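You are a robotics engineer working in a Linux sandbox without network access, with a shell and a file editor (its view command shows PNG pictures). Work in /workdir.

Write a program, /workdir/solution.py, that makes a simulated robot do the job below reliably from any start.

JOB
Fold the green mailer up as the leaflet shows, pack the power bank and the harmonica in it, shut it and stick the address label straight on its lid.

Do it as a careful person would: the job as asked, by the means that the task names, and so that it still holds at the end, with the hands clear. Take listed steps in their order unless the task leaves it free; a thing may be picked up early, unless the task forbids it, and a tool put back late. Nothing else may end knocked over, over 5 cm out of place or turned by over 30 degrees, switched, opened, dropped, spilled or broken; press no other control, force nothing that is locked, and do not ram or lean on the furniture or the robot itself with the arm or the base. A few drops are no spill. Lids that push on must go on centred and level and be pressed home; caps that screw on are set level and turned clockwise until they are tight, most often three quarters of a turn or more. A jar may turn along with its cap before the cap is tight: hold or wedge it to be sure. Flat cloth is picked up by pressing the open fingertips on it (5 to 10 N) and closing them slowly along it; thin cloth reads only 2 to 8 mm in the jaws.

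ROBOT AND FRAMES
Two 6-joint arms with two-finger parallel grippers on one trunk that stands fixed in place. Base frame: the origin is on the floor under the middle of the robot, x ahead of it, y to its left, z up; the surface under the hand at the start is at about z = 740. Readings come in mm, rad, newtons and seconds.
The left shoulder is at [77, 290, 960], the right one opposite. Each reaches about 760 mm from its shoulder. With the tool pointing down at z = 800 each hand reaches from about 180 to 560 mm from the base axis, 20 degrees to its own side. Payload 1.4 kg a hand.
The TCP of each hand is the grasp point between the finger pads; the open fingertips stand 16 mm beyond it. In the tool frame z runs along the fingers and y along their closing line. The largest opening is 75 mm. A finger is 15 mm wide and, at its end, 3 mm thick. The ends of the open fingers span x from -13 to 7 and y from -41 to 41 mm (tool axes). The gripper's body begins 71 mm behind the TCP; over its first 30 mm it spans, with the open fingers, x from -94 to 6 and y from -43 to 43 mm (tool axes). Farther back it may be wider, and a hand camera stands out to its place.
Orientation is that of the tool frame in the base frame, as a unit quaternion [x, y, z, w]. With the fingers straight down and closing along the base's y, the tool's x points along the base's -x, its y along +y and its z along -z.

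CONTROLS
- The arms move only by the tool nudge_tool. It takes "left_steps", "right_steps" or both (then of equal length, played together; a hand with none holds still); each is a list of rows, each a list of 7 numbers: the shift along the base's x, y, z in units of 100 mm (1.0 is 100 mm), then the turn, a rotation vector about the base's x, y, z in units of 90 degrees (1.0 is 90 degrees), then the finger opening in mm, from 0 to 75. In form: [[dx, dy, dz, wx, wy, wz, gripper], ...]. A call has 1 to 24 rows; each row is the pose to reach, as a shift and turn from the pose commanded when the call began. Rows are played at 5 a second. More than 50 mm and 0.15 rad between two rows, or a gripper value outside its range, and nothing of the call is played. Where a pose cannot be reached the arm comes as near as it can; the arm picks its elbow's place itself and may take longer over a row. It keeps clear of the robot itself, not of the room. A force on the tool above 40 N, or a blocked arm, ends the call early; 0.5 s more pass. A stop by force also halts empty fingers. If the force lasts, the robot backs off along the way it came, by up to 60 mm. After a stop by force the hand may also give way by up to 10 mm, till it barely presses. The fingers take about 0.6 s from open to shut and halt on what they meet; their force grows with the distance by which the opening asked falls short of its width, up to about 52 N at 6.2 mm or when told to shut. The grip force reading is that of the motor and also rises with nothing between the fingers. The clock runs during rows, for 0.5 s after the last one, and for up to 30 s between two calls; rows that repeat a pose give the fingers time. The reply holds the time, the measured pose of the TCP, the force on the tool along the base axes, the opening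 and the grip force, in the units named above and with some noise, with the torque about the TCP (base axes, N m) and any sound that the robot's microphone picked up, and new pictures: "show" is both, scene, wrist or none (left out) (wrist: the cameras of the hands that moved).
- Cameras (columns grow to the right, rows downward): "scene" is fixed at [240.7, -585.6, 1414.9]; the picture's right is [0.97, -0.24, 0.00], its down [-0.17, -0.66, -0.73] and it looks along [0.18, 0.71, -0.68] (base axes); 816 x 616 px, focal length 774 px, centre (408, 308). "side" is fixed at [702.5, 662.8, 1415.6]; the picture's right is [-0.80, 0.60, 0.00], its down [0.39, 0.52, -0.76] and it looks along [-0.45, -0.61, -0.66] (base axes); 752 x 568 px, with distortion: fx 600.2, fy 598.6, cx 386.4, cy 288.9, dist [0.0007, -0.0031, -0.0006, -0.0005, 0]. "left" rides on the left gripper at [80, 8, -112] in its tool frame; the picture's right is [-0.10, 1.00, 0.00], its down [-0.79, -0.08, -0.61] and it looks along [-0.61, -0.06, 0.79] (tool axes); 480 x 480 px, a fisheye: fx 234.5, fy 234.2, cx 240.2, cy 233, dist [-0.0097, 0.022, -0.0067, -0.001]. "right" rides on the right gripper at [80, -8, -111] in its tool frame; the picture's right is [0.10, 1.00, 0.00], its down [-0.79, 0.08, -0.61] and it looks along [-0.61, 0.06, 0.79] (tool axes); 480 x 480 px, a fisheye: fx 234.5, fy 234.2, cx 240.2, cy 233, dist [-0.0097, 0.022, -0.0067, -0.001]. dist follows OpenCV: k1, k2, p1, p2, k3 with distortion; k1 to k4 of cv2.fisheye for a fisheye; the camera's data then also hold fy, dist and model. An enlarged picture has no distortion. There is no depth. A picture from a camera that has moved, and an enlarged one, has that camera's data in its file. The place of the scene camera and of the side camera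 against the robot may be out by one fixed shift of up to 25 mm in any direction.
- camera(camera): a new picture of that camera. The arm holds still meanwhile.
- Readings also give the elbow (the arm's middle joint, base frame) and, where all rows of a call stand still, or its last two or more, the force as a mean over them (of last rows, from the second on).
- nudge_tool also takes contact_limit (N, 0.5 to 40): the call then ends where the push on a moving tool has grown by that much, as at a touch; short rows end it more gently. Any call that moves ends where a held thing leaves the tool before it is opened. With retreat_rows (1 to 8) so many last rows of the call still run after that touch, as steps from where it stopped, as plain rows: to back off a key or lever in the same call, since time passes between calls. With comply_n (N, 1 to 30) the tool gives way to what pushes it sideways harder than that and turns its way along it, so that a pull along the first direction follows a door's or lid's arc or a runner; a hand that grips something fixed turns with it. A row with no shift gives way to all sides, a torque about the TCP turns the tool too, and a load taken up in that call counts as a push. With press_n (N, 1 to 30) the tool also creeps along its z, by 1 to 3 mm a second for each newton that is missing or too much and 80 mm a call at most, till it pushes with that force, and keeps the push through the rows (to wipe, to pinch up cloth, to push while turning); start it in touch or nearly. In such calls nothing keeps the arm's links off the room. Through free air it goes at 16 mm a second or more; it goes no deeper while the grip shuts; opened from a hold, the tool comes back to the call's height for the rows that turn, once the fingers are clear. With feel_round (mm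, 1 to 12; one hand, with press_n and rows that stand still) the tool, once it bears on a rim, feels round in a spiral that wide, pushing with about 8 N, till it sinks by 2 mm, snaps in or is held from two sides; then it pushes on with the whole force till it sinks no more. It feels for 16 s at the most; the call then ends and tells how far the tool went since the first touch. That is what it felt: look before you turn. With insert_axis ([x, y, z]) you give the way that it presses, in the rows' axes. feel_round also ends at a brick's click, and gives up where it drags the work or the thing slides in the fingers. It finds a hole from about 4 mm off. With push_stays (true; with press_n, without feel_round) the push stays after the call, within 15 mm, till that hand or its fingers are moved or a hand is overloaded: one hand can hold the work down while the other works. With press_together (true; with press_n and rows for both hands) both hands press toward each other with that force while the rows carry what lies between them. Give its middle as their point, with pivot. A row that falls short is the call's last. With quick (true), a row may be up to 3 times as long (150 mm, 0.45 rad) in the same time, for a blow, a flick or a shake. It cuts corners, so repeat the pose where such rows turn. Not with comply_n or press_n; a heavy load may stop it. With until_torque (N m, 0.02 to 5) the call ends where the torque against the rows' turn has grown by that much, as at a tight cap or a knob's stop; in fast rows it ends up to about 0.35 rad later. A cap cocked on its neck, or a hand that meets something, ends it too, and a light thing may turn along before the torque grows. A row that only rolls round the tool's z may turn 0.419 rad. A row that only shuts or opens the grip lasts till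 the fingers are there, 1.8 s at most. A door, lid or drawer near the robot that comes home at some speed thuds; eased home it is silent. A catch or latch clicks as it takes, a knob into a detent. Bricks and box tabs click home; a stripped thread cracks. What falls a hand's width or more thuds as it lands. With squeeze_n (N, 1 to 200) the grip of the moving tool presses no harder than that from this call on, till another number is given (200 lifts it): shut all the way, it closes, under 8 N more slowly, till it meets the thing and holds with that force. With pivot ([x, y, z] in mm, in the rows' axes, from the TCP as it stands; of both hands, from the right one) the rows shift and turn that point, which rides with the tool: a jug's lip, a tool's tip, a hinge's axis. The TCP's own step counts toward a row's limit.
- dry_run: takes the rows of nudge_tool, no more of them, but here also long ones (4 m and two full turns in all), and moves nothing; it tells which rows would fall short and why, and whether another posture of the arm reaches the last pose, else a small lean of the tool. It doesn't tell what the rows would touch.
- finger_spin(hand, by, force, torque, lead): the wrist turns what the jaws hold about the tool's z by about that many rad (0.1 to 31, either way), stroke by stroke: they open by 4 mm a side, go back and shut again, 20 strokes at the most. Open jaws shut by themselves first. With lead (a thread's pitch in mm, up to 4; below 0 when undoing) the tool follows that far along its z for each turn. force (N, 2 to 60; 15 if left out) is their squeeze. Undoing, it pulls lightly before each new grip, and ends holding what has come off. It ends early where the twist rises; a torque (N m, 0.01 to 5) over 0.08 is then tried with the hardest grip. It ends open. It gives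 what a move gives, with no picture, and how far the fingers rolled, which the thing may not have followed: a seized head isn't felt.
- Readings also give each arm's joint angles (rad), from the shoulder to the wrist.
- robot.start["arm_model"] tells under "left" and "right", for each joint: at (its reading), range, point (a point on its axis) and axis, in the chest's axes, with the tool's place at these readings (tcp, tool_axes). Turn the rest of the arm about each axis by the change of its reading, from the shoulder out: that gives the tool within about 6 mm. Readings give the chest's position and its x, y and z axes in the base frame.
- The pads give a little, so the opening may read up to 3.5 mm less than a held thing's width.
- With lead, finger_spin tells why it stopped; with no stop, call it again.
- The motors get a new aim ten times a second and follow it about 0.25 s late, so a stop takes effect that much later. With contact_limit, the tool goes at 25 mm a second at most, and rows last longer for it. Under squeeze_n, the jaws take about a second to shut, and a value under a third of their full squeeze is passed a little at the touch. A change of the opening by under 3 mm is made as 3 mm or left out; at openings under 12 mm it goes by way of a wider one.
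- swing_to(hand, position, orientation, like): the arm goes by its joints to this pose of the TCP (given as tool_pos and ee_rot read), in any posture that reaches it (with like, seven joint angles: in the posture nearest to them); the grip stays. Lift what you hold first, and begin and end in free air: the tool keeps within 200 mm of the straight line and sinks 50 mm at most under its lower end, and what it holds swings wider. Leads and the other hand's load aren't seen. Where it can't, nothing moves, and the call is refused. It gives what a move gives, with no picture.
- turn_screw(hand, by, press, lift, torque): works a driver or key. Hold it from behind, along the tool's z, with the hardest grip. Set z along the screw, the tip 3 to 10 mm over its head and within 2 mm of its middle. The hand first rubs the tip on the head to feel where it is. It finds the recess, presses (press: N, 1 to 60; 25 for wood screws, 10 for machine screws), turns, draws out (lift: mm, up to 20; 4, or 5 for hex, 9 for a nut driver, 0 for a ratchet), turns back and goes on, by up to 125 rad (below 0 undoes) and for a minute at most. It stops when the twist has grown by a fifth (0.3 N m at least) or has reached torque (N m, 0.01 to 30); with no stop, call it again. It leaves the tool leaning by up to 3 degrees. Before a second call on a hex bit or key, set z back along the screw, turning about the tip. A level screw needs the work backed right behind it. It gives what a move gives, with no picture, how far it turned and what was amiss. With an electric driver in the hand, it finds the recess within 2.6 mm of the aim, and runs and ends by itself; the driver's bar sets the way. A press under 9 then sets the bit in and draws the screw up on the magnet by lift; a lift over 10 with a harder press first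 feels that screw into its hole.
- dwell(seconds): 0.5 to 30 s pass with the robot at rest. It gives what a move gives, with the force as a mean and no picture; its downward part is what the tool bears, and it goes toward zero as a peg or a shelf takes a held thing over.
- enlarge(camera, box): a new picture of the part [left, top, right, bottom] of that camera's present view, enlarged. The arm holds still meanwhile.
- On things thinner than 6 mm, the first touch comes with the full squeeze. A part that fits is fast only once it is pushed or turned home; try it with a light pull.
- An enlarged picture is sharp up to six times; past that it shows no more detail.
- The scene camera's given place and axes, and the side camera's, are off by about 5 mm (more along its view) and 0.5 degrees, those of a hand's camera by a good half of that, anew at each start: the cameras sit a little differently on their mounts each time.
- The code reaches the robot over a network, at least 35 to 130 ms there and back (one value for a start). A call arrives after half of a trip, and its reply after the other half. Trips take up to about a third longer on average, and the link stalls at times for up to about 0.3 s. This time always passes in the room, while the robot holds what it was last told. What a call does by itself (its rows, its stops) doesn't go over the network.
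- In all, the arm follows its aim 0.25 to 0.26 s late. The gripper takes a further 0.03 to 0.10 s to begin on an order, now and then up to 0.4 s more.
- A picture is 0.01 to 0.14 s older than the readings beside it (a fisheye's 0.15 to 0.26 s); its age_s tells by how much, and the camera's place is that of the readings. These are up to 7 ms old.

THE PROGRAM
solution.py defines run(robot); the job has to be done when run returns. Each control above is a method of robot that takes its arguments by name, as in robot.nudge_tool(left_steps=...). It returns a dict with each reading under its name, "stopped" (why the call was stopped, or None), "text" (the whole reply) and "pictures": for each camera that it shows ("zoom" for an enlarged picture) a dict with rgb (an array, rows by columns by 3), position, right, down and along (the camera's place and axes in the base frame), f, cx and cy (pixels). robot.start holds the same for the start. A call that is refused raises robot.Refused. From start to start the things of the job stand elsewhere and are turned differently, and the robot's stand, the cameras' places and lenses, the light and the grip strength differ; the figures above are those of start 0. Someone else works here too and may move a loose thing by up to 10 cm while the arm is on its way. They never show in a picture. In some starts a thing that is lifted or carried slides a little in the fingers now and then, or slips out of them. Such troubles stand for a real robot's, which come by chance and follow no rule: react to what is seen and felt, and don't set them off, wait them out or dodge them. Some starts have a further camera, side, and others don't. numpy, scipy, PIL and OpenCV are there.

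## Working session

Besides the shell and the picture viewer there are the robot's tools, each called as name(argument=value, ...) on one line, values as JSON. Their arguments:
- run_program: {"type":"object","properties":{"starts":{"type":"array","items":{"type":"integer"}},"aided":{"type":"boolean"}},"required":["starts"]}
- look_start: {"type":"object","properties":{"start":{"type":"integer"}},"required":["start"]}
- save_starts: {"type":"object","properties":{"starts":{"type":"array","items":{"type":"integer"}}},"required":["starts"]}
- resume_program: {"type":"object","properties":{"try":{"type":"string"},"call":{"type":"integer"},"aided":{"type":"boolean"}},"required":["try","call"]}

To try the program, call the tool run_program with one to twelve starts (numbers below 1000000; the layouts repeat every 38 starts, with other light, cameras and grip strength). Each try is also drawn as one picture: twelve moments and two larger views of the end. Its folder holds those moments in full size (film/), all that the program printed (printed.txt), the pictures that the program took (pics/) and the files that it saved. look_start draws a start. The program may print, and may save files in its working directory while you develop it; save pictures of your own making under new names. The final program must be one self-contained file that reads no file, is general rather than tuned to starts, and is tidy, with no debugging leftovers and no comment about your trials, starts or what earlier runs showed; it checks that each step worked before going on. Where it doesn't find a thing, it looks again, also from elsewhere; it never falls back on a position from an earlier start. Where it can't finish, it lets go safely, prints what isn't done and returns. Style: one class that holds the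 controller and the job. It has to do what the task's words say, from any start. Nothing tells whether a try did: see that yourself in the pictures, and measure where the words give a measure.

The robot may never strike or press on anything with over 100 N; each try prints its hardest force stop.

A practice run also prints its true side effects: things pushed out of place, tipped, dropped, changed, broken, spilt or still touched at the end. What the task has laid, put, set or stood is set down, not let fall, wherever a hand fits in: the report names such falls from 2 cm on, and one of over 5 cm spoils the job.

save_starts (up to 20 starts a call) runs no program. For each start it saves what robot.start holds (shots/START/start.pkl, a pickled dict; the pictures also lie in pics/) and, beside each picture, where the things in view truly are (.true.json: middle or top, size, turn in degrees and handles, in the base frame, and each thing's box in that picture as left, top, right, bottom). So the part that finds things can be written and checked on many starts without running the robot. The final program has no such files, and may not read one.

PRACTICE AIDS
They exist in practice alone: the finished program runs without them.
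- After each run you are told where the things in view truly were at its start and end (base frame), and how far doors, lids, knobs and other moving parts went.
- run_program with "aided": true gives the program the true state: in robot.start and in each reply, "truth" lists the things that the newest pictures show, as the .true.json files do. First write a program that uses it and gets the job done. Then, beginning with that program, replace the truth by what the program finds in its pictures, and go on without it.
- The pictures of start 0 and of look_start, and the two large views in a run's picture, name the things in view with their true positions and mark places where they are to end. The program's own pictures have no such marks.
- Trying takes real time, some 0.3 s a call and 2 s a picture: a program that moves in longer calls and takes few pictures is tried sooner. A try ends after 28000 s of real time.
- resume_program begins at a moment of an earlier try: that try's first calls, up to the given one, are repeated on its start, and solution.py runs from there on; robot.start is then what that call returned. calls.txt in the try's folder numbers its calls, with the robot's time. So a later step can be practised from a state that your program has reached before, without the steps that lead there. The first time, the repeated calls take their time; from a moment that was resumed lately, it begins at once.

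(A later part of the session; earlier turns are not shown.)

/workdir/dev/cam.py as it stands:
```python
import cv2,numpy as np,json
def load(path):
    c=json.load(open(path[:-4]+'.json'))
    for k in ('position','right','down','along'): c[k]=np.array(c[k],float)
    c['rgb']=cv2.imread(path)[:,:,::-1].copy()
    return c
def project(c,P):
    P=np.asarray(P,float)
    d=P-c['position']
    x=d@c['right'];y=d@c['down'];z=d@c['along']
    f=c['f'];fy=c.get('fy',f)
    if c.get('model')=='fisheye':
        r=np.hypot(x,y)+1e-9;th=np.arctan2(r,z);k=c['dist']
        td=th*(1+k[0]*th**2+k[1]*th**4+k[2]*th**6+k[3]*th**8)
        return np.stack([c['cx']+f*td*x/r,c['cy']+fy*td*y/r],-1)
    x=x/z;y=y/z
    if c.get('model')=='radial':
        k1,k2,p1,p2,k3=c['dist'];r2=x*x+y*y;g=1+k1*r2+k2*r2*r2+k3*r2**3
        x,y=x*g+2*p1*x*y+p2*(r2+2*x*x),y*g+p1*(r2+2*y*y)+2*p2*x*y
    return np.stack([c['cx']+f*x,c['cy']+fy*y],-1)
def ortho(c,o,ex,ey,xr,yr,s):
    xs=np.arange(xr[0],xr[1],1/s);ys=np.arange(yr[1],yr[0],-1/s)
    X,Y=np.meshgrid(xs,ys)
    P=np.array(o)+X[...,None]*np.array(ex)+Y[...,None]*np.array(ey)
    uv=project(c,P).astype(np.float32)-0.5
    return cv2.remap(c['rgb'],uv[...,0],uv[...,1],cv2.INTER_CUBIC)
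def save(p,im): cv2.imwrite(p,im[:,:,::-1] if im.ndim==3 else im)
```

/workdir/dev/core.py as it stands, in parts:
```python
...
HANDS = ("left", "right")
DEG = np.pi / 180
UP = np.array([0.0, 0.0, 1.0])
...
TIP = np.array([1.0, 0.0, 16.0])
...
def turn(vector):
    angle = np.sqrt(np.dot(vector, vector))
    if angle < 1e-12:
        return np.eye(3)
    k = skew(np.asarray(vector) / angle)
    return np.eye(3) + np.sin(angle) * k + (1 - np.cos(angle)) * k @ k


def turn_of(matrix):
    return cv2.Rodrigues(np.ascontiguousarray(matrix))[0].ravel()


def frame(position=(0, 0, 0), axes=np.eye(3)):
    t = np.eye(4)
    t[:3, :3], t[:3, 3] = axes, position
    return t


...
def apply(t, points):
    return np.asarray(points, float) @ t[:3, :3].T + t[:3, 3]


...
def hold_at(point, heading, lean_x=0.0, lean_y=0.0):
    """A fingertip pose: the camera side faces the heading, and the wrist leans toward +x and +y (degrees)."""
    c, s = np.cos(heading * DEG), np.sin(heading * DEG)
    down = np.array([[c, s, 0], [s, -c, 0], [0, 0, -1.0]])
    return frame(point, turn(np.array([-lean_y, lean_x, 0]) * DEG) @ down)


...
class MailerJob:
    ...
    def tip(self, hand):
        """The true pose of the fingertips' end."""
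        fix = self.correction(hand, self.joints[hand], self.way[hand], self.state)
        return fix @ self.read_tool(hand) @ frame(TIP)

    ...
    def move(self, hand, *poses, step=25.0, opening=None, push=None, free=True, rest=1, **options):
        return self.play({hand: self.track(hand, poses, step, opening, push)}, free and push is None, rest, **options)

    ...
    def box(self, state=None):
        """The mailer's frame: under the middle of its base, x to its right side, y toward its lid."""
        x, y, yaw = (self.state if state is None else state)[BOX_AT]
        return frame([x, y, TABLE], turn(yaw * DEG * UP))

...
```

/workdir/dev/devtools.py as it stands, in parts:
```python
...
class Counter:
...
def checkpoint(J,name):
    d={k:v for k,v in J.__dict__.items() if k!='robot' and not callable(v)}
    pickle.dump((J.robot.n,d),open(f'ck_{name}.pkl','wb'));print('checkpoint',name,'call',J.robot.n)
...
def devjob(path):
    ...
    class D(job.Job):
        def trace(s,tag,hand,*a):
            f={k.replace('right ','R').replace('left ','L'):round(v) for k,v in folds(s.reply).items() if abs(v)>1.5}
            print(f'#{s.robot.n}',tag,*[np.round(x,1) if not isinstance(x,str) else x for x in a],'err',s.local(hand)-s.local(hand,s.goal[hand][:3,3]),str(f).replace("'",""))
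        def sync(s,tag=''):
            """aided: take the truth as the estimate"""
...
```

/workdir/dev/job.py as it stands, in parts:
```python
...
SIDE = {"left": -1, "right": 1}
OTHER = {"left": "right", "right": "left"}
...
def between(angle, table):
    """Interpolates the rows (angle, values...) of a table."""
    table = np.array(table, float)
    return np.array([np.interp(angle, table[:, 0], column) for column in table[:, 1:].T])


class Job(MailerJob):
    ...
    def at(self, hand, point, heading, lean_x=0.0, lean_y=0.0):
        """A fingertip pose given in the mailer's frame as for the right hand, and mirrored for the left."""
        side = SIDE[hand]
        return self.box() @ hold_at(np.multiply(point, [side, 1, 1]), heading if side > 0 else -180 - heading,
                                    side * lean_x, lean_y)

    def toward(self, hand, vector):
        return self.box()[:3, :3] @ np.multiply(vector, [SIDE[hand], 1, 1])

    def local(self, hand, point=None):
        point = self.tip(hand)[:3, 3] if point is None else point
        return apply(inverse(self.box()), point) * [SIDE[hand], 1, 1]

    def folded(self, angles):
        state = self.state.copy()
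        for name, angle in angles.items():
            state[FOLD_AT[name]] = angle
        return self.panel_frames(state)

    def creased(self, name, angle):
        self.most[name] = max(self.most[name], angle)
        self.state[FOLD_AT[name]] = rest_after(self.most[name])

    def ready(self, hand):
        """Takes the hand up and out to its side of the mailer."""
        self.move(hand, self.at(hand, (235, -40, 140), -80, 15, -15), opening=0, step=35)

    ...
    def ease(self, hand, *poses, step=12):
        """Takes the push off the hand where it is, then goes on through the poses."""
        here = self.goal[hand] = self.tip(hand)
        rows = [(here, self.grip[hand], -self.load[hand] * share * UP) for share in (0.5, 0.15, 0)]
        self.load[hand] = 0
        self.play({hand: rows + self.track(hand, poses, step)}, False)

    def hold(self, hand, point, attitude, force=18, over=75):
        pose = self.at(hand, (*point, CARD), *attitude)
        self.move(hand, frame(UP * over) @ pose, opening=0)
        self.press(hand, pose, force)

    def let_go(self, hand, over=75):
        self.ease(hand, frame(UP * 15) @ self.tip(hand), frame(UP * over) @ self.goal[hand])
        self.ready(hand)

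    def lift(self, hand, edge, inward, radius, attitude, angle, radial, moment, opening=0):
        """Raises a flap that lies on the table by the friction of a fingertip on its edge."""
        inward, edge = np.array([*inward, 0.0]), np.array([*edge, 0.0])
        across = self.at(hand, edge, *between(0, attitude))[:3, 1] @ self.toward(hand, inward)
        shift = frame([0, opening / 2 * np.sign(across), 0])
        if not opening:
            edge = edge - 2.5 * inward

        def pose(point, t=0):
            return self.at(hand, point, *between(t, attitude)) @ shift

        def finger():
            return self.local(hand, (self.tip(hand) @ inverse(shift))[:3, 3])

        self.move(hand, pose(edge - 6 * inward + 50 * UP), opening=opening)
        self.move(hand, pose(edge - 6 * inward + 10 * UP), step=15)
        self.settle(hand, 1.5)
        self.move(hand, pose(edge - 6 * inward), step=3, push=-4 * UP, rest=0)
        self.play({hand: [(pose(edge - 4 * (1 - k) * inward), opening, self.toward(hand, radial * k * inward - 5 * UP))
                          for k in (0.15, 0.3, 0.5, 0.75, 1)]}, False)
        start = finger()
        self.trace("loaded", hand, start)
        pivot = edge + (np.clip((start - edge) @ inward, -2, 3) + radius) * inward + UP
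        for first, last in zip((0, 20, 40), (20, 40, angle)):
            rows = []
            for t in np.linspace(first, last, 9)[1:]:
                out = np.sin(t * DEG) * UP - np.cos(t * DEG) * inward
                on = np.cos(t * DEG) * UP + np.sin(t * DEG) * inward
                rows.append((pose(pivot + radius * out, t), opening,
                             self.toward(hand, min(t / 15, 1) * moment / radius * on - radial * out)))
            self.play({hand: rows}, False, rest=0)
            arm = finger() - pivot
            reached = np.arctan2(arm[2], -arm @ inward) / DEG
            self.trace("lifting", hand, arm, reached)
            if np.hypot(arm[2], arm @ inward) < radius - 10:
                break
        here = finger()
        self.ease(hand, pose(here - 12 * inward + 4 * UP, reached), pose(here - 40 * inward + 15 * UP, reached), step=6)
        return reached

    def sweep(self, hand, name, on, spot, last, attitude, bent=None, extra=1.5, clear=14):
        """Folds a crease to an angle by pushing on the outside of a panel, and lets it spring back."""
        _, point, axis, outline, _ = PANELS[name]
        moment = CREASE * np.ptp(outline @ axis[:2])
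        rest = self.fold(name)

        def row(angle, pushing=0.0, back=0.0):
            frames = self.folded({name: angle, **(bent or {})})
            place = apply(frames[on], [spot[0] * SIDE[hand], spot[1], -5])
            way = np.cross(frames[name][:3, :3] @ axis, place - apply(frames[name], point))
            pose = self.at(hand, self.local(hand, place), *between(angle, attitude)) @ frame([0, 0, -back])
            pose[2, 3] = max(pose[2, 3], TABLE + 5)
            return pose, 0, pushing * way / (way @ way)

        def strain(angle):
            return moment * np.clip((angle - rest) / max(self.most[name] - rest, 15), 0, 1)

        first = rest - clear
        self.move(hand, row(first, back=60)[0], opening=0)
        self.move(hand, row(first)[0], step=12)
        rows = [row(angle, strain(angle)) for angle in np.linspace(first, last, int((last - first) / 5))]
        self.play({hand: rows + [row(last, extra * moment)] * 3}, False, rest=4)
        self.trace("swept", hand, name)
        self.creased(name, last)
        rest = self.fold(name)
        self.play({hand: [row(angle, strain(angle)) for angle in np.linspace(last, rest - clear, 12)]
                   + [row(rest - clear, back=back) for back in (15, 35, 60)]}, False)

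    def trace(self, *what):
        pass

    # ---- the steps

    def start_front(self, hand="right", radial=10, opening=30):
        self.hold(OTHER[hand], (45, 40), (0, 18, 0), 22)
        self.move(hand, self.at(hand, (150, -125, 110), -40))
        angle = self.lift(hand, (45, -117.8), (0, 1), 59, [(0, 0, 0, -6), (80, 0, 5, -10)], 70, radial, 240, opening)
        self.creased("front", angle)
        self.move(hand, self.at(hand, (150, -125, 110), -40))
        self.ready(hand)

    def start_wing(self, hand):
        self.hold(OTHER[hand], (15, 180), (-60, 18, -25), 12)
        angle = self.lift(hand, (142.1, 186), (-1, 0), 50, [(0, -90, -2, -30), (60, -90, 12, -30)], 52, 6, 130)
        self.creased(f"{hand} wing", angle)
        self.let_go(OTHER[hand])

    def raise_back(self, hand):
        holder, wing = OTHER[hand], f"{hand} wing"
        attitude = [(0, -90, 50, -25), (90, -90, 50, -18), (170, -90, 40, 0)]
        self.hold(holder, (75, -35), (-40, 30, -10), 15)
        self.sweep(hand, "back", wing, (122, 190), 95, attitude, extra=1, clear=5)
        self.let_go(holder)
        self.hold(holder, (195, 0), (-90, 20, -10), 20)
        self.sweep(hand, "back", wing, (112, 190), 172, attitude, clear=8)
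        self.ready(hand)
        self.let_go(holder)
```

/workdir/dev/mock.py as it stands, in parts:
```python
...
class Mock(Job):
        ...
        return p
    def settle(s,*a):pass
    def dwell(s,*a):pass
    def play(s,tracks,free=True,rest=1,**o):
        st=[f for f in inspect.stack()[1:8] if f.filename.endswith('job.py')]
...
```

resume_program(try="runs/019_start29", call=44, aided=true)

```text
start 29: the program ran to its end; ended at 146 s after 30 calls; force stops 0; side effects: parcel is still touched; picture: runs/024_start29/film.png
truly, at the start (base frame, mm): green mailer middle [404.0, -6.0, 741.0], turned -78.0 degrees; power bank middle [446.0, 327.0, 749.0], turned -57.0 degrees; green mailer inside top [408.0, -6.0, 743.0], turned -78.0 degrees; harmonica middle [325.0, 286.0, 749.0], turned -133.0 degrees; address label middle [359.0, -351.0, 815.0], turned -85.0 degrees; green mailer right front ear middle [345.0, -148.0, 741.0], turned to -0.0 degrees (shut 90.0, open 0.0); green mailer left inner wall middle [364.0, 186.0, 741.0], turned to 0.0 degrees (shut 90.0, open 0.0); green mailer left wall top middle [370.0, 155.0, 741.0], turned to 0.0 degrees (shut 90.0, open 0.0); green mailer front wall middle [318.0, -24.0, 741.0], turned to 0.0 degrees (shut 90.0, open 0.0); green mailer left outer wall middle [377.0, 123.0, 741.0], turned to -0.0 degrees (shut 90.0, open 0.0); green mailer right outer wall middle [431.0, -136.0, 741.0], turned to -0.0 degrees (shut 90.0, open 0.0); green mailer right wall top middle [438.0, -168.0, 741.0], turned to 0.0 degrees (shut 90.0, open 0.0); green mailer left back ear middle [463.0, 135.0, 741.0], turned to 0.0 degrees (shut 90.0, open 0.0); green mailer right inner wall middle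 [445.0, -199.0, 741.0], turned to 0.0 degrees (shut 90.0, open 0.0); green mailer left front ear middle [293.0, 99.0, 741.0], turned to -0.0 degrees (shut 90.0, open 0.0); green mailer right back ear middle [515.0, -112.0, 741.0], turned to 0.0 degrees (shut 90.0, open 0.0)
truly, at the end (base frame, mm): green mailer middle [405.0, -4.0, 741.0], turned -86.0 degrees; power bank middle [446.0, 327.0, 749.0], turned -57.0 degrees; green mailer inside top [409.0, -3.0, 743.0], turned -86.0 degrees; harmonica middle [325.0, 286.0, 749.0], turned -133.0 degrees; address label middle [359.0, -351.0, 815.0], turned -85.0 degrees; green mailer back wall middle [493.0, 3.0, 742.0], turned to 0.0 degrees (shut 90.0, open 0.0); green mailer front wall middle [317.0, -10.0, 742.0], turned to 0.6 degrees (shut 90.0, open 0.0); green mailer left back ear middle [482.0, 129.0, 742.0], turned to 0.1 degrees (shut 90.0, open 0.0); green mailer left outer wall middle [395.0, 129.0, 742.0], turned to 0.0 degrees (shut 90.0, open 0.0); green mailer right front ear middle [328.0, -136.0, 742.0], turned to 0.0 degrees (shut 90.0, open 0.0); green mailer lid middle [579.0, 10.0, 742.0], turned to 0.3 degrees (shut 90.0, open 0.0); green mailer left wall top middle [392.0, 161.0, 742.0], turned to 0.1 degrees (shut 90.0, open 0.0); green mailer right outer wall middle [415.0, -136.0, 742.0], turned to 0.0 degrees (shut 90.0, open 0.0); green mailer left lid wing middle [571.0, 123.0, 742.0], turned to 0.1 degrees (shut 90.0, open 0.0); green mailer left front ear middle [309.0, 115.0, 742.0], turned to 0.0 degrees (shut 90.0, open 0.0); green mailer right back ear middle [501.0, -123.0, 742.0], turned to 0.1 degrees (shut 90.0, open 0.0)
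truly, parts that move: green mailer right front ear turns from 90 (shut) to 0 (open) degrees: -0 at the start, -0 to -0 on the way, 0 at the end; green mailer left inner wall turns from 90 (shut) to 0 (open) degrees: 0 at the start, 0 to 0 on the way, -0 at the end; green mailer left wall top turns from 90 (shut) to 0 (open) degrees: 0 at the start, 0 to 0.1 on the way, 0.1 at the end; green mailer front wall turns from 90 (shut) to 0 (open) degrees: 0 at the start, 0 to 0.6 on the way, 0.6 at the end; green mailer left outer wall turns from 90 (shut) to 0 (open) degrees: -0 at the start, -0 to -0 on the way, 0 at the end; green mailer right outer wall turns from 90 (shut) to 0 (open) degrees: -0 at the start, -0 to -0 on the way, 0 at the end; green mailer right wall top turns from 90 (shut) to 0 (open) degrees: 0 at the start, 0 to 0.1 on the way, 0.1 at the end; green mailer left back ear turns from 90 (shut) to 0 (open) degrees: 0 at the start, 0 to 0.1 on the way, 0.1 at the end
held #49 [403.0, -3.0, 742.0] -87.0 0 {}
#53 loaded [139.7 173.7   2.6] err [-4.9 -4.3  2.6] {}
#54 lifting [47.4 -5.1  5.9] 7.1 err [ -1.5  -5.1 -11.9] {Rwing: 4}
#55 lifting [46.9 -5.4 11.4] 13.6 err [  7.1  -5.4 -22.1] {Rwing: 11}
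#56 lifting [48.9 -4.8 12.8] 14.7 err [ 24.5  -4.8 -33.1] {Rwing: 12}
wing #57 [403.0, -3.0, 742.0] -86.0 0 {'lid': 0.8}
checkpoint a call 59
held #65 [403.0, -3.0, 741.0] -86.0 0 {'lid': 0.6}
checkpoint b call 65
#72 loaded [  50.1 -114.3    1.9] err [5.2 3.5 2.0] {}
#73 lifting [-10.3  -5.7  38.6] 81.6 err [-9.6 48.5 22.8] {}
front #74 [405.0, -4.0, 741.0] -86.0 0 {'front': 0.6}
checkpoint c call 74
```

```bash
cd /workdir; python3 - <<'E'
s=open('dev/job.py').read()
a=s.index('        pivot = edge + (np.clip(');b=s.index('        here = finger()')
s=s[:a]+'''        pivot = start + radius * inward
        reached, along = 0.0, 0.0
        for _ in range(22):
            rows = []
            for t in reached + np.array([2, 4, 6]):
                out = np.sin(t * DEG) * UP - np.cos(t * DEG) * inward
                on = np.cos(t * DEG) * UP + np.sin(t * DEG) * inward
                rows.append((pose(pivot + radius * out, t), opening, self.toward(hand, along * on - radial * out)))
            self.play({hand: rows}, False, rest=0)
            arm = finger() - pivot
            before, reached = reached, np.arctan2(arm[2], -arm @ inward) / DEG
            self.trace("", hand, arm, reached, along)
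            if np.hypot(arm[2], arm @ inward) < radius - 10 or reached > angle:
                break
            along += 0.8 * np.clip((6 - (reached - before)) / 4, -1, 1)
'''+s[b:]
open('dev/job.py','w').write(s)
s=open('dev/devtools.py').read()
s=s.replace("""            print(f'#{s.robot.n}',tag,""","""            if not tag:
                print('  ',*[np.round(x,1) for x in a],str(f).replace("'",""));return
            print(f'#{s.robot.n}',tag,""").replace("if abs(v)>1.5}","if abs(v)>0.9}")
open('dev/devtools.py','w').write(s)
E
cat > solution.py <<'E'
import sys
sys.path.insert(0,'/workdir/dev')
from job import *
from devtools import *
def run(robot):
    J=devjob('/workdir/runs/024_start29/ck_b.pkl')(robot)
    J.move('right',J.at('right',(150,-125,110),-40))
    J.lift('right',(50,-117.8),(0,1),59,[(0,0,12,3),(60,0,20,-12)],40,9,245);J.sync('front')
    checkpoint(J,'a')
    J.move('right',J.at('right',(150,-125,110),-40));J.ready('right')
    J.ease('left',frame(UP*20)@J.tip('left'))
    J.hold('left',(30,105),(-50,18,-15),20,over=20);J.sync('held')
    J.lift('right',(142.1,178),(-1,0),52,[(0,-90,-1,-22),(60,-90,15,-22)],50,7,130);J.sync('wing')
    checkpoint(J,'c')
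E
```

```text
(no output)
```

resume_program(try="runs/024_start29", call=65, aided=true)

```text
start 29: the program ran to its end; ended at 181 s after 32 calls; force stops 0; side effects: parcel back is still touched; picture: runs/025_start29/film.png
truly, at the start (base frame, mm): green mailer middle [404.0, -6.0, 741.0], turned -78.0 degrees; power bank middle [446.0, 327.0, 749.0], turned -57.0 degrees; green mailer inside top [408.0, -6.0, 743.0], turned -78.0 degrees; harmonica middle [325.0, 286.0, 749.0], turned -133.0 degrees; address label middle [359.0, -351.0, 815.0], turned -85.0 degrees; green mailer right front ear middle [345.0, -148.0, 741.0], turned to -0.0 degrees (shut 90.0, open 0.0); green mailer left inner wall middle [364.0, 186.0, 741.0], turned to 0.0 degrees (shut 90.0, open 0.0); green mailer left wall top middle [370.0, 155.0, 741.0], turned to 0.0 degrees (shut 90.0, open 0.0); green mailer front wall middle [318.0, -24.0, 741.0], turned to 0.0 degrees (shut 90.0, open 0.0); green mailer left outer wall middle [377.0, 123.0, 741.0], turned to -0.0 degrees (shut 90.0, open 0.0); green mailer right outer wall middle [431.0, -136.0, 741.0], turned to -0.0 degrees (shut 90.0, open 0.0); green mailer right wall top middle [438.0, -168.0, 741.0], turned to 0.0 degrees (shut 90.0, open 0.0); green mailer left back ear middle [463.0, 135.0, 741.0], turned to 0.0 degrees (shut 90.0, open 0.0); green mailer right inner wall middle [445.0, -199.0, 741.0], turned to 0.0 degrees (shut 90.0, open 0.0); green mailer left front ear middle [293.0, 99.0, 741.0], turned to -0.0 degrees (shut 90.0, open 0.0); green mailer right back ear middle [515.0, -112.0, 741.0], turned to 0.0 degrees (shut 90.0, open 0.0)
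truly, at the end (base frame, mm): green mailer middle [412.0, -5.0, 742.0], turned -83.0 degrees; power bank middle [446.0, 327.0, 749.0], turned -57.0 degrees; green mailer inside top [416.0, -5.0, 743.0], turned -83.0 degrees; harmonica middle [325.0, 286.0, 749.0], turned -133.0 degrees; address label middle [359.0, -351.0, 815.0], turned -85.0 degrees; green mailer back wall middle [499.0, 6.0, 741.0], turned to -0.0 degrees (shut 90.0, open 0.0); green mailer right lid wing middle [601.0, -95.0, 742.0], turned to 0.0 degrees (shut 90.0, open 0.0); green mailer lid middle [585.0, 17.0, 742.0], turned to 0.1 degrees (shut 90.0, open 0.0); green mailer right back ear middle [514.0, -119.0, 742.0], turned to 0.1 degrees (shut 90.0, open 0.0); green mailer left back ear middle [481.0, 131.0, 742.0], turned to 0.1 degrees (shut 90.0, open 0.0); green mailer left lid wing middle [571.0, 130.0, 742.0], turned to 0.1 degrees (shut 90.0, open 0.0); green mailer left outer wall middle [395.0, 126.0, 742.0], turned to 0.0 degrees (shut 90.0, open 0.0); green mailer tuck flap middle [667.0, 28.0, 742.0], turned to -0.0 degrees (shut 90.0, open 0.0); green mailer right wall top middle [433.0, -169.0, 742.0], turned to 0.1 degrees (shut 90.0, open 0.0); green mailer right outer wall middle [429.0, -137.0, 742.0], turned to 0.0 degrees (shut 90.0, open 0.0); green mailer left wall top middle [390.0, 158.0, 742.0], turned to 0.1 degrees (shut 90.0, open 0.0)
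truly, parts that move: green mailer right front ear turns from 90 (shut) to 0 (open) degrees: -0 at the start, -0 to -0 on the way, 0 at the end; green mailer left inner wall turns from 90 (shut) to 0 (open) degrees: 0 at the start, 0 to 0 on the way, -0 at the end; green mailer left wall top turns from 90 (shut) to 0 (open) degrees: 0 at the start, 0 to 0.1 on the way, 0.1 at the end; green mailer front wall turns from 90 (shut) to 0 (open) degrees: 0 at the start, 0 to 0.6 on the way, 0.6 at the end; green mailer left outer wall turns from 90 (shut) to 0 (open) degrees: -0 at the start, -0 to -0 on the way, 0 at the end; green mailer right outer wall turns from 90 (shut) to 0 (open) degrees: -0 at the start, -0 to -0 on the way, 0 at the end; green mailer right wall top turns from 90 (shut) to 0 (open) degrees: 0 at the start, 0 to 0.1 on the way, 0.1 at the end; green mailer left back ear turns from 90 (shut) to 0 (open) degrees: 0 at the start, 0 to 0.1 on the way, 0.1 at the end
#71 loaded [  53.0 -115.9    0.9] err [3.0 4.4 0.9] {}
   [-15.6  -0.0  22.1] 90.0 0.0 {}
front #73 [412.0, -5.0, 741.0] -83.0 0 {'front': 0.6}
checkpoint a call 73
held #82 [412.0, -5.0, 742.0] -83.0 0 {}
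#89 loaded [140.9 170.8   2.5] err [-3.7 -7.2  2.5] {}
   [49.2 -0.8  0.6] 0.7 0.0 {}
   [49.2 -0.2  0.8] 0.9 0.8 {}
   [49.1 -0.2  3.3] 3.8 1.6 {Rwing: 3}
   [48.2 -0.1  9.2] 10.8 2.2 {Rwing: 10}
   [47.9 -0.1 10.1] 12.0 2.0 {Rwing: 11}
   [47.9  0.0 10.4] 12.2 2.8 {Rwing: 11}
   [19.7 -4.8 20.5] 46.1 3.6 {}
wing #97 [412.0, -5.0, 742.0] -83.0 0 {}
checkpoint c call 97
```

```bash
cd /workdir
cat > solution.py <<'E'
import sys,re
sys.path.insert(0,'/workdir/dev')
from job import *
from devtools import *
def run(robot):
    J=devjob('/workdir/runs/019_start29/ck_can.pkl')(robot)
    for h in HANDS:J.ready(h)
    h='right';first=True
    for y in(-60,-160):
      for att in((-90,0,0),(-90,0,-20),(-90,0,-40),(0,0,-20),(0,0,-40),(0,0,-55),(-45,45,-40),(-90,60,0),(0,30,-30)):
        rows=[];xs=np.arange(440,150,-20)
        for x in xs:
            p=frame([x,y,750],turn(-90*DEG*UP))@hold_at((0,0,0),*att)@frame(-TIP);s=J.command[h]
            rows.append([*map(float,(p[:3,3]-s[:3,3])/100),*map(float,turn_of(p[:3,:3]@s[:3,:3].T)/(np.pi/2)),0.])
        t=robot.dry_run(right_steps=rows)['text']
        if first:print(t[:700]);first=False
        m=re.findall(r'row (\d+): ([^;]*);',t)
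        print(y,att,[(int(xs[int(a)-1]),b[-22:]) for a,b in m][:2])
E
python3 -c "
import cv2
a=cv2.imread('runs/025_start29/film/'+sorted(__import__('os').listdir('runs/025_start29/film'))[1]);print(a.shape)
b=cv2.imread('shots/0/pics/000_side.png');c=cv2.imread('shots/22/pics/000_scene.png')
import numpy as np
f=lambda i:cv2.resize(((i/255.)**0.6*255).astype('uint8'),(660,498))
cv2.imwrite('view/a.png',np.hstack([f(a),f(b)]))"
```

```text
(400, 640, 3)
```

resume_program(try="runs/019_start29", call=44, aided=false)

```text
start 29: the program ran to its end; ended at 93 s after 20 calls; force stops 0; side effects: none; picture: runs/026_start29/film.png
truly, at the start (base frame, mm): green mailer middle [404.0, -6.0, 741.0], turned -78.0 degrees; power bank middle [446.0, 327.0, 749.0], turned -57.0 degrees; green mailer inside top [408.0, -6.0, 743.0], turned -78.0 degrees; harmonica middle [325.0, 286.0, 749.0], turned -133.0 degrees; address label middle [359.0, -351.0, 815.0], turned -85.0 degrees; green mailer right front ear middle [345.0, -148.0, 741.0], turned to -0.0 degrees (shut 90.0, open 0.0); green mailer left inner wall middle [364.0, 186.0, 741.0], turned to 0.0 degrees (shut 90.0, open 0.0); green mailer left wall top middle [370.0, 155.0, 741.0], turned to 0.0 degrees (shut 90.0, open 0.0); green mailer front wall middle [318.0, -24.0, 741.0], turned to 0.0 degrees (shut 90.0, open 0.0); green mailer left outer wall middle [377.0, 123.0, 741.0], turned to -0.0 degrees (shut 90.0, open 0.0); green mailer right outer wall middle [431.0, -136.0, 741.0], turned to -0.0 degrees (shut 90.0, open 0.0); green mailer right wall top middle [438.0, -168.0, 741.0], turned to 0.0 degrees (shut 90.0, open 0.0); green mailer left back ear middle [463.0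, 135.0, 741.0], turned to 0.0 degrees (shut 90.0, open 0.0); green mailer right inner wall middle [445.0, -199.0, 741.0], turned to 0.0 degrees (shut 90.0, open 0.0); green mailer left front ear middle [293.0, 99.0, 741.0], turned to -0.0 degrees (shut 90.0, open 0.0); green mailer right back ear middle [515.0, -112.0, 741.0], turned to 0.0 degrees (shut 90.0, open 0.0)
truly, at the end (base frame, mm): green mailer middle [403.0, -3.0, 742.0], turned -87.0 degrees; power bank middle [446.0, 327.0, 749.0], turned -57.0 degrees; green mailer inside top [407.0, -3.0, 743.0], turned -87.0 degrees; harmonica middle [325.0, 286.0, 749.0], turned -133.0 degrees; address label middle [359.0, -351.0, 815.0], turned -85.0 degrees; label feeder middle [400.0, -347.0, 777.0], turned -85.0 degrees; green mailer left inner wall middle [391.0, 193.0, 742.0], turned to -0.0 degrees (shut 90.0, open 0.0); green mailer right inner wall middle [415.0, -199.0, 742.0], turned to -0.0 degrees (shut 90.0, open 0.0); green mailer left wall top middle [393.0, 162.0, 742.0], turned to 0.1 degrees (shut 90.0, open 0.0); green mailer right wall top middle [413.0, -168.0, 742.0], turned to 0.1 degrees (shut 90.0, open 0.0); green mailer left outer wall middle [395.0, 129.0, 741.0], turned to -0.0 degrees (shut 90.0, open 0.0); green mailer right outer wall middle [411.0, -135.0, 741.0], turned to -0.0 degrees (shut 90.0, open 0.0); green mailer left front ear middle [308.0, 118.0, 742.0], turned to 0.0 degrees (shut 90.0, open 0.0); green mailer right front ear middle [324.0, -134.0, 742.0], turned to 0.0 degrees (shut 90.0, open 0.0); green mailer left back ear middle [482.0, 128.0, 742.0], turned to 0.0 degrees (shut 90.0, open 0.0); green mailer right back ear middle [497.0, -124.0, 742.0], turned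 to 0.0 degrees (shut 90.0, open 0.0)
truly, parts that move: green mailer right front ear turns from 90 (shut) to 0 (open) degrees: -0 at the start, -0 to -0 on the way, 0 at the end; green mailer left inner wall turns from 90 (shut) to 0 (open) degrees: 0 at the start, 0 to 0 on the way, -0 at the end; green mailer left wall top turns from 90 (shut) to 0 (open) degrees: 0 at the start, 0 to 0.1 on the way, 0.1 at the end; green mailer front wall turns from 90 (shut) to 0 (open) degrees: 0 at the start, 0 to 0 on the way, 0 at the end; green mailer left outer wall turns from 90 (shut) to 0 (open) degrees: -0 at the start, -0 to -0 on the way, -0 at the end; green mailer right outer wall turns from 90 (shut) to 0 (open) degrees: -0 at the start, -0 to -0 on the way, -0 at the end; green mailer right wall top turns from 90 (shut) to 0 (open) degrees: 0 at the start, 0 to 0.1 on the way, 0.1 at the end; green mailer left back ear turns from 90 (shut) to 0 (open) degrees: 0 at the start, 0 to 0 on the way, 0 at the end
right hand would fall short: row 15 (row 15: the arm would meet the robot's body; short by 10.0 mm and 0.0 rad; no clear posture reaches the last pose from here; it does with the tool turned by [-0.367, 0.367, 0.0] rad about the base axes)
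-60 (-90, 0, 0) [(160, " meet the robot's body")]
-60 (-90, 0, -20) [(300, " meet the robot's body")]
-60 (-90, 0, -40) [(320, " meet the robot's body")]
-60 (0, 0, -20) [(220, " meet the robot's body")]
-60 (0, 0, -40) [(280, " meet the robot's body")]
-60 (0, 0, -55) [(340, " meet the robot's body")]
-60 (-45, 45, -40) [(260, '(1 is at the shoulder)')]
-60 (-90, 60, 0) [(260, " meet the robot's body")]
-60 (0, 30, -30) [(240, " meet the robot's body")]
-160 (-90, 0, 0) [(160, " meet the robot's body")]
-160 (-90, 0, -20) [(300, " meet the robot's body")]
-160 (-90, 0, -40) [(320, " meet the robot's body")]
-160 (0, 0, -20) [(220, " meet the robot's body")]
-160 (0, 0, -40) [(280, " meet the robot's body")]
-160 (0, 0, -55) [(340, " meet the robot's body")]
-160 (-45, 45, -40) [(300, '(1 is at the shoulder)')]
-160 (-90, 60, 0) [(260, " meet the robot's body")]
-160 (0, 30, -30) [(260, '(1 is at the shoulder)')]
```

View /workdir/view/a.png

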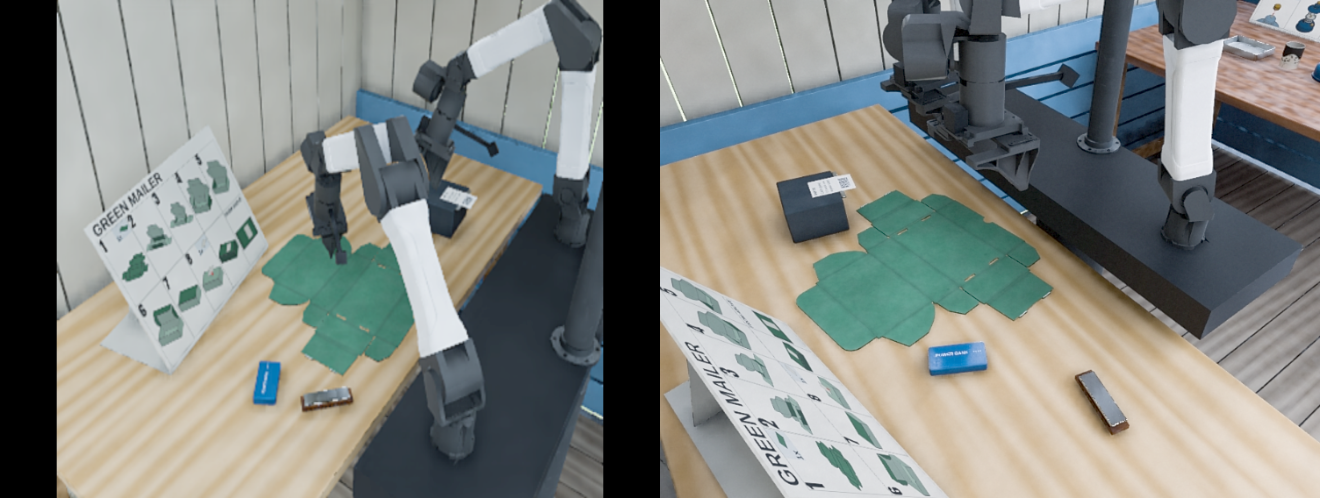

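```bash
cd /workdir
python3 - <<'E'
s=open('dev/job.py').read()
a=s.index('    def lift(');b=s.index('    def sweep(')
s=s[:a]+'''    def lift(self, hand, edge, y, radius, attitude, angle, radial=6.0):
        """Raises a flap that lies on the table by the friction of the fingertips on its outer edge."""
        def pose(x, z, t=0):
            return self.at(hand, (x, y, z), *between(t, attitude))

        edge += 2.5
        self.move(hand, pose(edge + 6, 50), opening=0)
        self.move(hand, pose(edge + 6, 10), step=15)
        self.settle(hand, 1.5)
        self.move(hand, pose(edge + 6, 0), step=3, push=-4 * UP, rest=0)
        self.play({hand: [(pose(edge + 4 * (1 - k), 0), 0, self.toward(hand, [-radial * k, 0, -5]))
                          for k in (0.15, 0.3, 0.5, 0.75, 1)]}, False)
        pivot = self.local(hand) - [radius, 0, 0]
        self.trace("loaded", hand, self.local(hand))
        reached, along = 0.0, 0.8
        for _ in range(25):
            rows = []
            for t in np.minimum(reached + np.array([2, 4, 7, 10]), angle + 3):
                c, s = np.cos(t * DEG), np.sin(t * DEG)
                rows.append((pose(pivot[0] + radius * c, pivot[2] + radius * s, t), 0,
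                             self.toward(hand, [-radial * c - along * s, 0, along * c - radial * s])))
            self.play({hand: rows}, False, rest=0)
            arm = self.local(hand) - pivot
            before, reached = reached, np.arctan2(arm[2], arm[0]) / DEG
            self.trace("", hand, arm, reached, along)
            if np.hypot(arm[0], arm[2]) < radius - 10 or reached > angle - 3:
                break
            along += 0.6 * np.clip((7 - (reached - before)) / 5, -1, 1)
        x, _, z = self.local(hand)
        self.ease(hand, pose(x + 14, z + 3, reached), pose(x + 30, z + 15, reached), step=7)
        return reached

    def finger_pose(self, hand, point, attitude, opening, roll=0.0):
        """The hand's pose that puts the end of its lower finger's pad at a point."""
        pose = self.at(hand, point, *attitude)
        pose[:3, :3] = turn(self.box()[:3, 0] * roll * DEG) @ pose[:3, :3]
        return pose @ frame([0, opening / 2 * np.sign(pose[2, 1]), 0])

    def finger(self, hand):
        """Where the end of the lower finger's pad is."""
        tip = self.tip(hand)
        return self.local(hand, apply(tip, [0, -self.grip[hand] / 2 * np.sign(tip[2, 1]), 0]))

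'''+s[b:]
a=s.index('    # ---- the steps')
s=s[:a]+'''    # ---- the steps

    def start_back(self, hand):
        """Bends a back ear up a little, slides a finger under it, and raises the back wall."""
        opening, attitude = 42, (-90, 62, 0)
        self.hold(OTHER[hand], (55, 15), (-10, 18, -8), 22)
        angle = self.lift(hand, 156.2, 88, 56, [(0, -90, -3, -10), (60, -90, 10, -10)], 35)
        self.creased(f"{hand} back ear", angle)

        def row(x, angle, z=0.0, inward=0.0, moment=0.0):
            c, s = np.cos(angle * DEG), np.sin(angle * DEG)
            pose = self.finger_pose(hand, (x, 58.9 + 45 * c, 2.5 + z + 45 * s), attitude, opening, 4 + 0.35 * angle)
            return pose, opening, self.toward(hand, [-inward, -s * moment / 45, c * moment / 45])

        self.move(hand, row(190, 0, 60)[0], opening=opening)
        self.move(hand, row(168, 0, 9)[0], step=15)
        self.settle(hand, 1.5)
        self.play({hand: [row(168, 0, z, 0, -100) for z in (6, 3, 0)]
                   + [row(x, 0, 0, np.interp(x, [100, 125], [6, 1]), -100) for x in np.arange(162, 100, -6)]}, False)
        self.trace("entered", hand, self.finger(hand))
        self.play({hand: [row(x, angle, 0, 6, 16 * angle) for x, angle in ((98, 2), (94, 4), (90, 7), (88, 10), (88, 14))]}, False)
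        self.trace("wedged", hand, self.finger(hand))
        self.play({hand: [row(88, angle, 0, 3, 250) for angle in np.arange(18, 73, 4)]}, False)
        self.trace("lifted", hand, self.finger(hand))
        self.creased("back", 70)
        self.play({hand: [row(88, angle, 0, 0, 6 * max(angle - 34, 0)) for angle in np.arange(66, 20, -6)]
                   + [row(x, 24) for x in (105, 130, 160, 190)]}, False)
        self.let_go(OTHER[hand])

    def crease_back(self, hand):
        holder, wing = OTHER[hand], f"{hand} wing"
        attitude = [(0, -90, 55, -20), (90, -90, 50, -15), (170, -90, 40, 0)]
        self.hold(holder, (195, 0), (-90, 20, -10), 20)
        self.sweep(hand, "back", wing, (115, 185), 172, attitude, clear=10)
        self.ready(hand)
        self.let_go(holder)

    def crease_front(self, hand):
        """Tips the mailer back by its lid to get a finger under the front wall, and creases the wall."""
        other = OTHER[hand]

        def tipping(by):
            return self.at(other, self.local(other, apply(self.folded({})["lid"], [70 * SIDE[other], 215, 5 - by])), -40, 25, -35)

        def row(angle, moment=0.0, out=0.0):
            c, s = np.cos(angle * DEG), np.sin(angle * DEG)
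            radius, opening, *attitude = between(angle, [(0, 41, 70, 0, 5, -40), (50, 44, 60, 0, 8, -40),
                                                         (110, 46, 10, 0, 15, -35), (172, 46, 4, 0, 15, -25)])
            point = (60, -58.9 - radius * c - 1.5 * s - out, max(5, 1.5 + radius * s - 1.5 * c))
            return self.finger_pose(hand, point, attitude, opening), opening, self.toward(hand, [0, s * moment / 50, c * moment / 50])

        self.move(other, tipping(-40), opening=0)
        self.move(other, tipping(55), step=6, free=False)
        self.trace("tipped", other)
        self.move(hand, self.at(hand, (170, -110, 90), -30, 10, -25))
        self.move(hand, frame(self.toward(hand, [0, 0, 40])) @ row(0, out=14)[0], row(0, out=14)[0], row(0)[0], opening=70, step=12)
        self.trace("under", hand, self.finger(hand))
        self.move(other, tipping(-30), step=10)
        self.hold(other, (55, 12), (-70, 18, -25), 22, over=90)
        self.trace("held", hand, self.finger(hand))
        angles = np.arange(8, 173, 4)
        for part in np.array_split(angles, 4):
            self.play({hand: [row(angle, 245) for angle in part]}, False, rest=0)
            self.trace("", hand, self.finger(hand), part[-1])
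        self.play({hand: [row(172, 370)] * 3}, False, rest=4)
        self.trace("swept", hand, self.finger(hand))
        self.creased("front", 172)
        self.play({hand: [row(angle, 245 * max(angle - 95, 0) / 77) for angle in np.arange(165, 74, -9)]}, False)
        self.move(hand, frame(UP * 60) @ self.goal[hand])
        self.ready(hand)
        self.let_go(other)
'''
open('dev/job.py','w').write(s)
s=open('dev/mock.py').read()
s=s.replace("    def settle(s,*a):pass","""    def settle(s,*a):pass
    def lift(s,hand,edge,y,radius,attitude,angle,radial=6.):
        r=Job.lift(s,hand,edge,y,radius,attitude,angle,radial);return angle""")
open('dev/mock.py','w').write(s)
E
cat > dev/m1.py <<'E'
from mock import *
for x in(403,):
    print(x);J=Mock(x);J.start_back('left');J.crease_back('left');J.crease_front('right')
E
cd dev; python3 m1.py
```

```text
403
  start_back:158/hold:73 offset 5 ('r',[55,15,3])
  start_back:170 l:left back ear -6 ([0,27,-36],[104,103,21])
  start_back:178 l:left wing -5 ([-33,27,-36],[78,93,43])
  crease_back:186/sweep:141 l:left wing -4 ([2,-4,-28],[123,173,54])
  crease_front:205 l:lid 0 ([2,-4,-28],[70,64,159])
  crease_front:205 l:tuck -11 ([-32,-12,-62],[70,64,159])
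  crease_front:211/hold:72 l:lid -10 ([-59,12,-62],[55,12,93])
  crease_front:211/hold:73 l:left wing -10 ([-69,36,-95],[55,12,52])
  crease_front:211/hold:73 offset -25 ('l',[55,12,3])
  crease_front:215 arms 2 [60,-12,10]
  crease_front:220 r:front -7 ([-6,14,-62],[60,-13,16])
```

```bash
cd /workdir; cat dev/lay.py; python3 dev/lay.py
```

```text
import json,glob,numpy as np,cv2,sys
sys.path.insert(0,'dev')
from cam import *
ims=[]
for s in range(38):
    T={}
    for f in glob.glob(f'shots/{s}/pics/*.true.json'):
        for t in json.load(open(f))['things']:T[t['name']]=t
    g=lambda n:(T[n]['centre'][:2],T[n]['yaw']) if n in T else None
    print(s,*[('%4d %4d %4d |'%(*g(n)[0],g(n)[1]) if g(n) else ' none |') for n in('green mailer','power bank','harmonica','address label')])
    c=load(f'shots/{s}/pics/000_side.png');d=load(f'shots/{s}/pics/000_scene.png')
    a=ortho(c,[0,0,740],[0,-1,0],[1,0,0],(-650,650),(50,950),0.2);b=ortho(d,[0,0,740],[0,-1,0],[1,0,0],(-650,650),(50,950),0.2)
    m=np.where((b.sum(2)>a.sum(2)*0.9)[...,None],b,a).copy()
    cv2.putText(m,str(s),(3,14),0,0.5,(255,255,0),1)
    for x in(200,400,600):cv2.line(m,(126,int((950-x)*.2)),(134,int((950-x)*.2)),(255,0,0))
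    ims.append(m)
ims+=[ims[0]*0]*4
save('view/a.png',np.vstack([np.hstack(ims[i*6:i*6+6]) for i in range(7)]))
0  317  -29  -80 |  453  216  151 |  330  402   77 |  443 -248 -102 |
1  374 -183  -19 |  509  200  -66 |  418  299   -7 |  491 -417  -82 |
2  309   52 -125 |  516  180   64 |  320  253  163 |  345 -424 -111 |
3  421   21  124 |  459  352   20 |  339  275  139 |  539 -350  -64 |
4  478 -136  128 |  363  276  -97 |  554  236  -10 |  610 -425  -59 |
5  372 -148  -95 |  551  241   45 |  429  348  102 |  440 -437  -59 |
6  305   -2  -74 |  417  313 -159 |  224  297 -160 |  389 -367 -118 |
7  406  -75  -60 |  430  203 -146 |  361  353  174 |  461 -427 -117 |
8  328  -42  -52 |  510  333  -79 |  301  286 -139 |  567 -286  -95 |
9  386 -197 -123 |  598  241   38 |  328   82 -168 |  475 -526  -71 |
10  313   17 -108 |  501  257   74 |  327  340 -142 |  415 -309  -53 |
11  289   79  -92 |  545  347  168 |  271  397   82 |  417 -278  -69 |
12  398  -62 -106 |  519  297   15 |  402  256    0 |  498 -347  -93 |
13  254  -54 -103 |  398  293  -87 |  229  221 -140 |  366 -397  -73 |
14  436   17    4 |  453  368  160 |  259  386 -149 |  553 -331  -99 |
15  395   23  -85 |  608  258   67 |  450  346   11 |  439 -323  -72 |
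16  316   17 -111 |  451  346 -127 |  301  292    7 |  550 -247  -59 |
17  410   15 -107 |  380  327   -2 |  496  319  -50 |  563 -273  -89 |
18  287 -328   53 |  445   79 -107 |  309   44 -133 |  none |
19  410    7 -126 |  397  281   18 |  605  251 -163 |  656 -240 -111 |
20  432   22  -67 |  460  340  -17 |  291  290  119 |  391 -357  -71 |
21  437 -100  -67 |  540  217  142 |  415  219   67 |  627 -462 -102 |
22  433  -18  -85 |  643  251  -94 |  398  368  136 |  523 -353  -76 |
23  476  -82   -3 |  409  312   -5 |  462  234   19 |  406 -373  -94 |
24  278   89  -83 |  395  451 -150 |  267  461 -173 |  511 -294 -115 |
25  450 -162  -63 |  611  157 -101 |  475  153  178 |  631 -493  -63 |
26  397   31  -85 |  577  229 -164 |  337  299   42 |  488 -223 -106 |
27  439  155  -99 |  366  435  151 |  598  333  128 |  623 -291  -71 |
28  442  -14  -89 |  601  233  -97 |  452  264 -114 |  607 -338 -122 |
29  404   -6  -78 |  446  327  -57 |  325  286 -133 |  359 -351  -85 |
30  457 -163 -139 |  616  155  137 |  435  134  149 |  470 -540  -63 |
31  265 -140  -74 |  283  203  -51 |  385  143 -121 |  286 -507  -55 |
32  565    0   84 |  497  369  -79 |  306  356 -141 |  541 -286  -98 |
33  351 -100   44 |  304  258  159 |  543  142   65 |  524 -374  -64 |
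34  541  -68   50 |  645  212 -121 |  435  262   82 |  477 -400 -110 |
35  412  -83 -125 |  342  285  167 |  500  279   84 |  494 -435  -77 |
36  451  -82  -69 |  585  243 -139 |  491  238   94 |  612 -290  -61 |
37  288   16  -55 |  372  354  135 |  275  236  169 |  517 -400 -107 |
```

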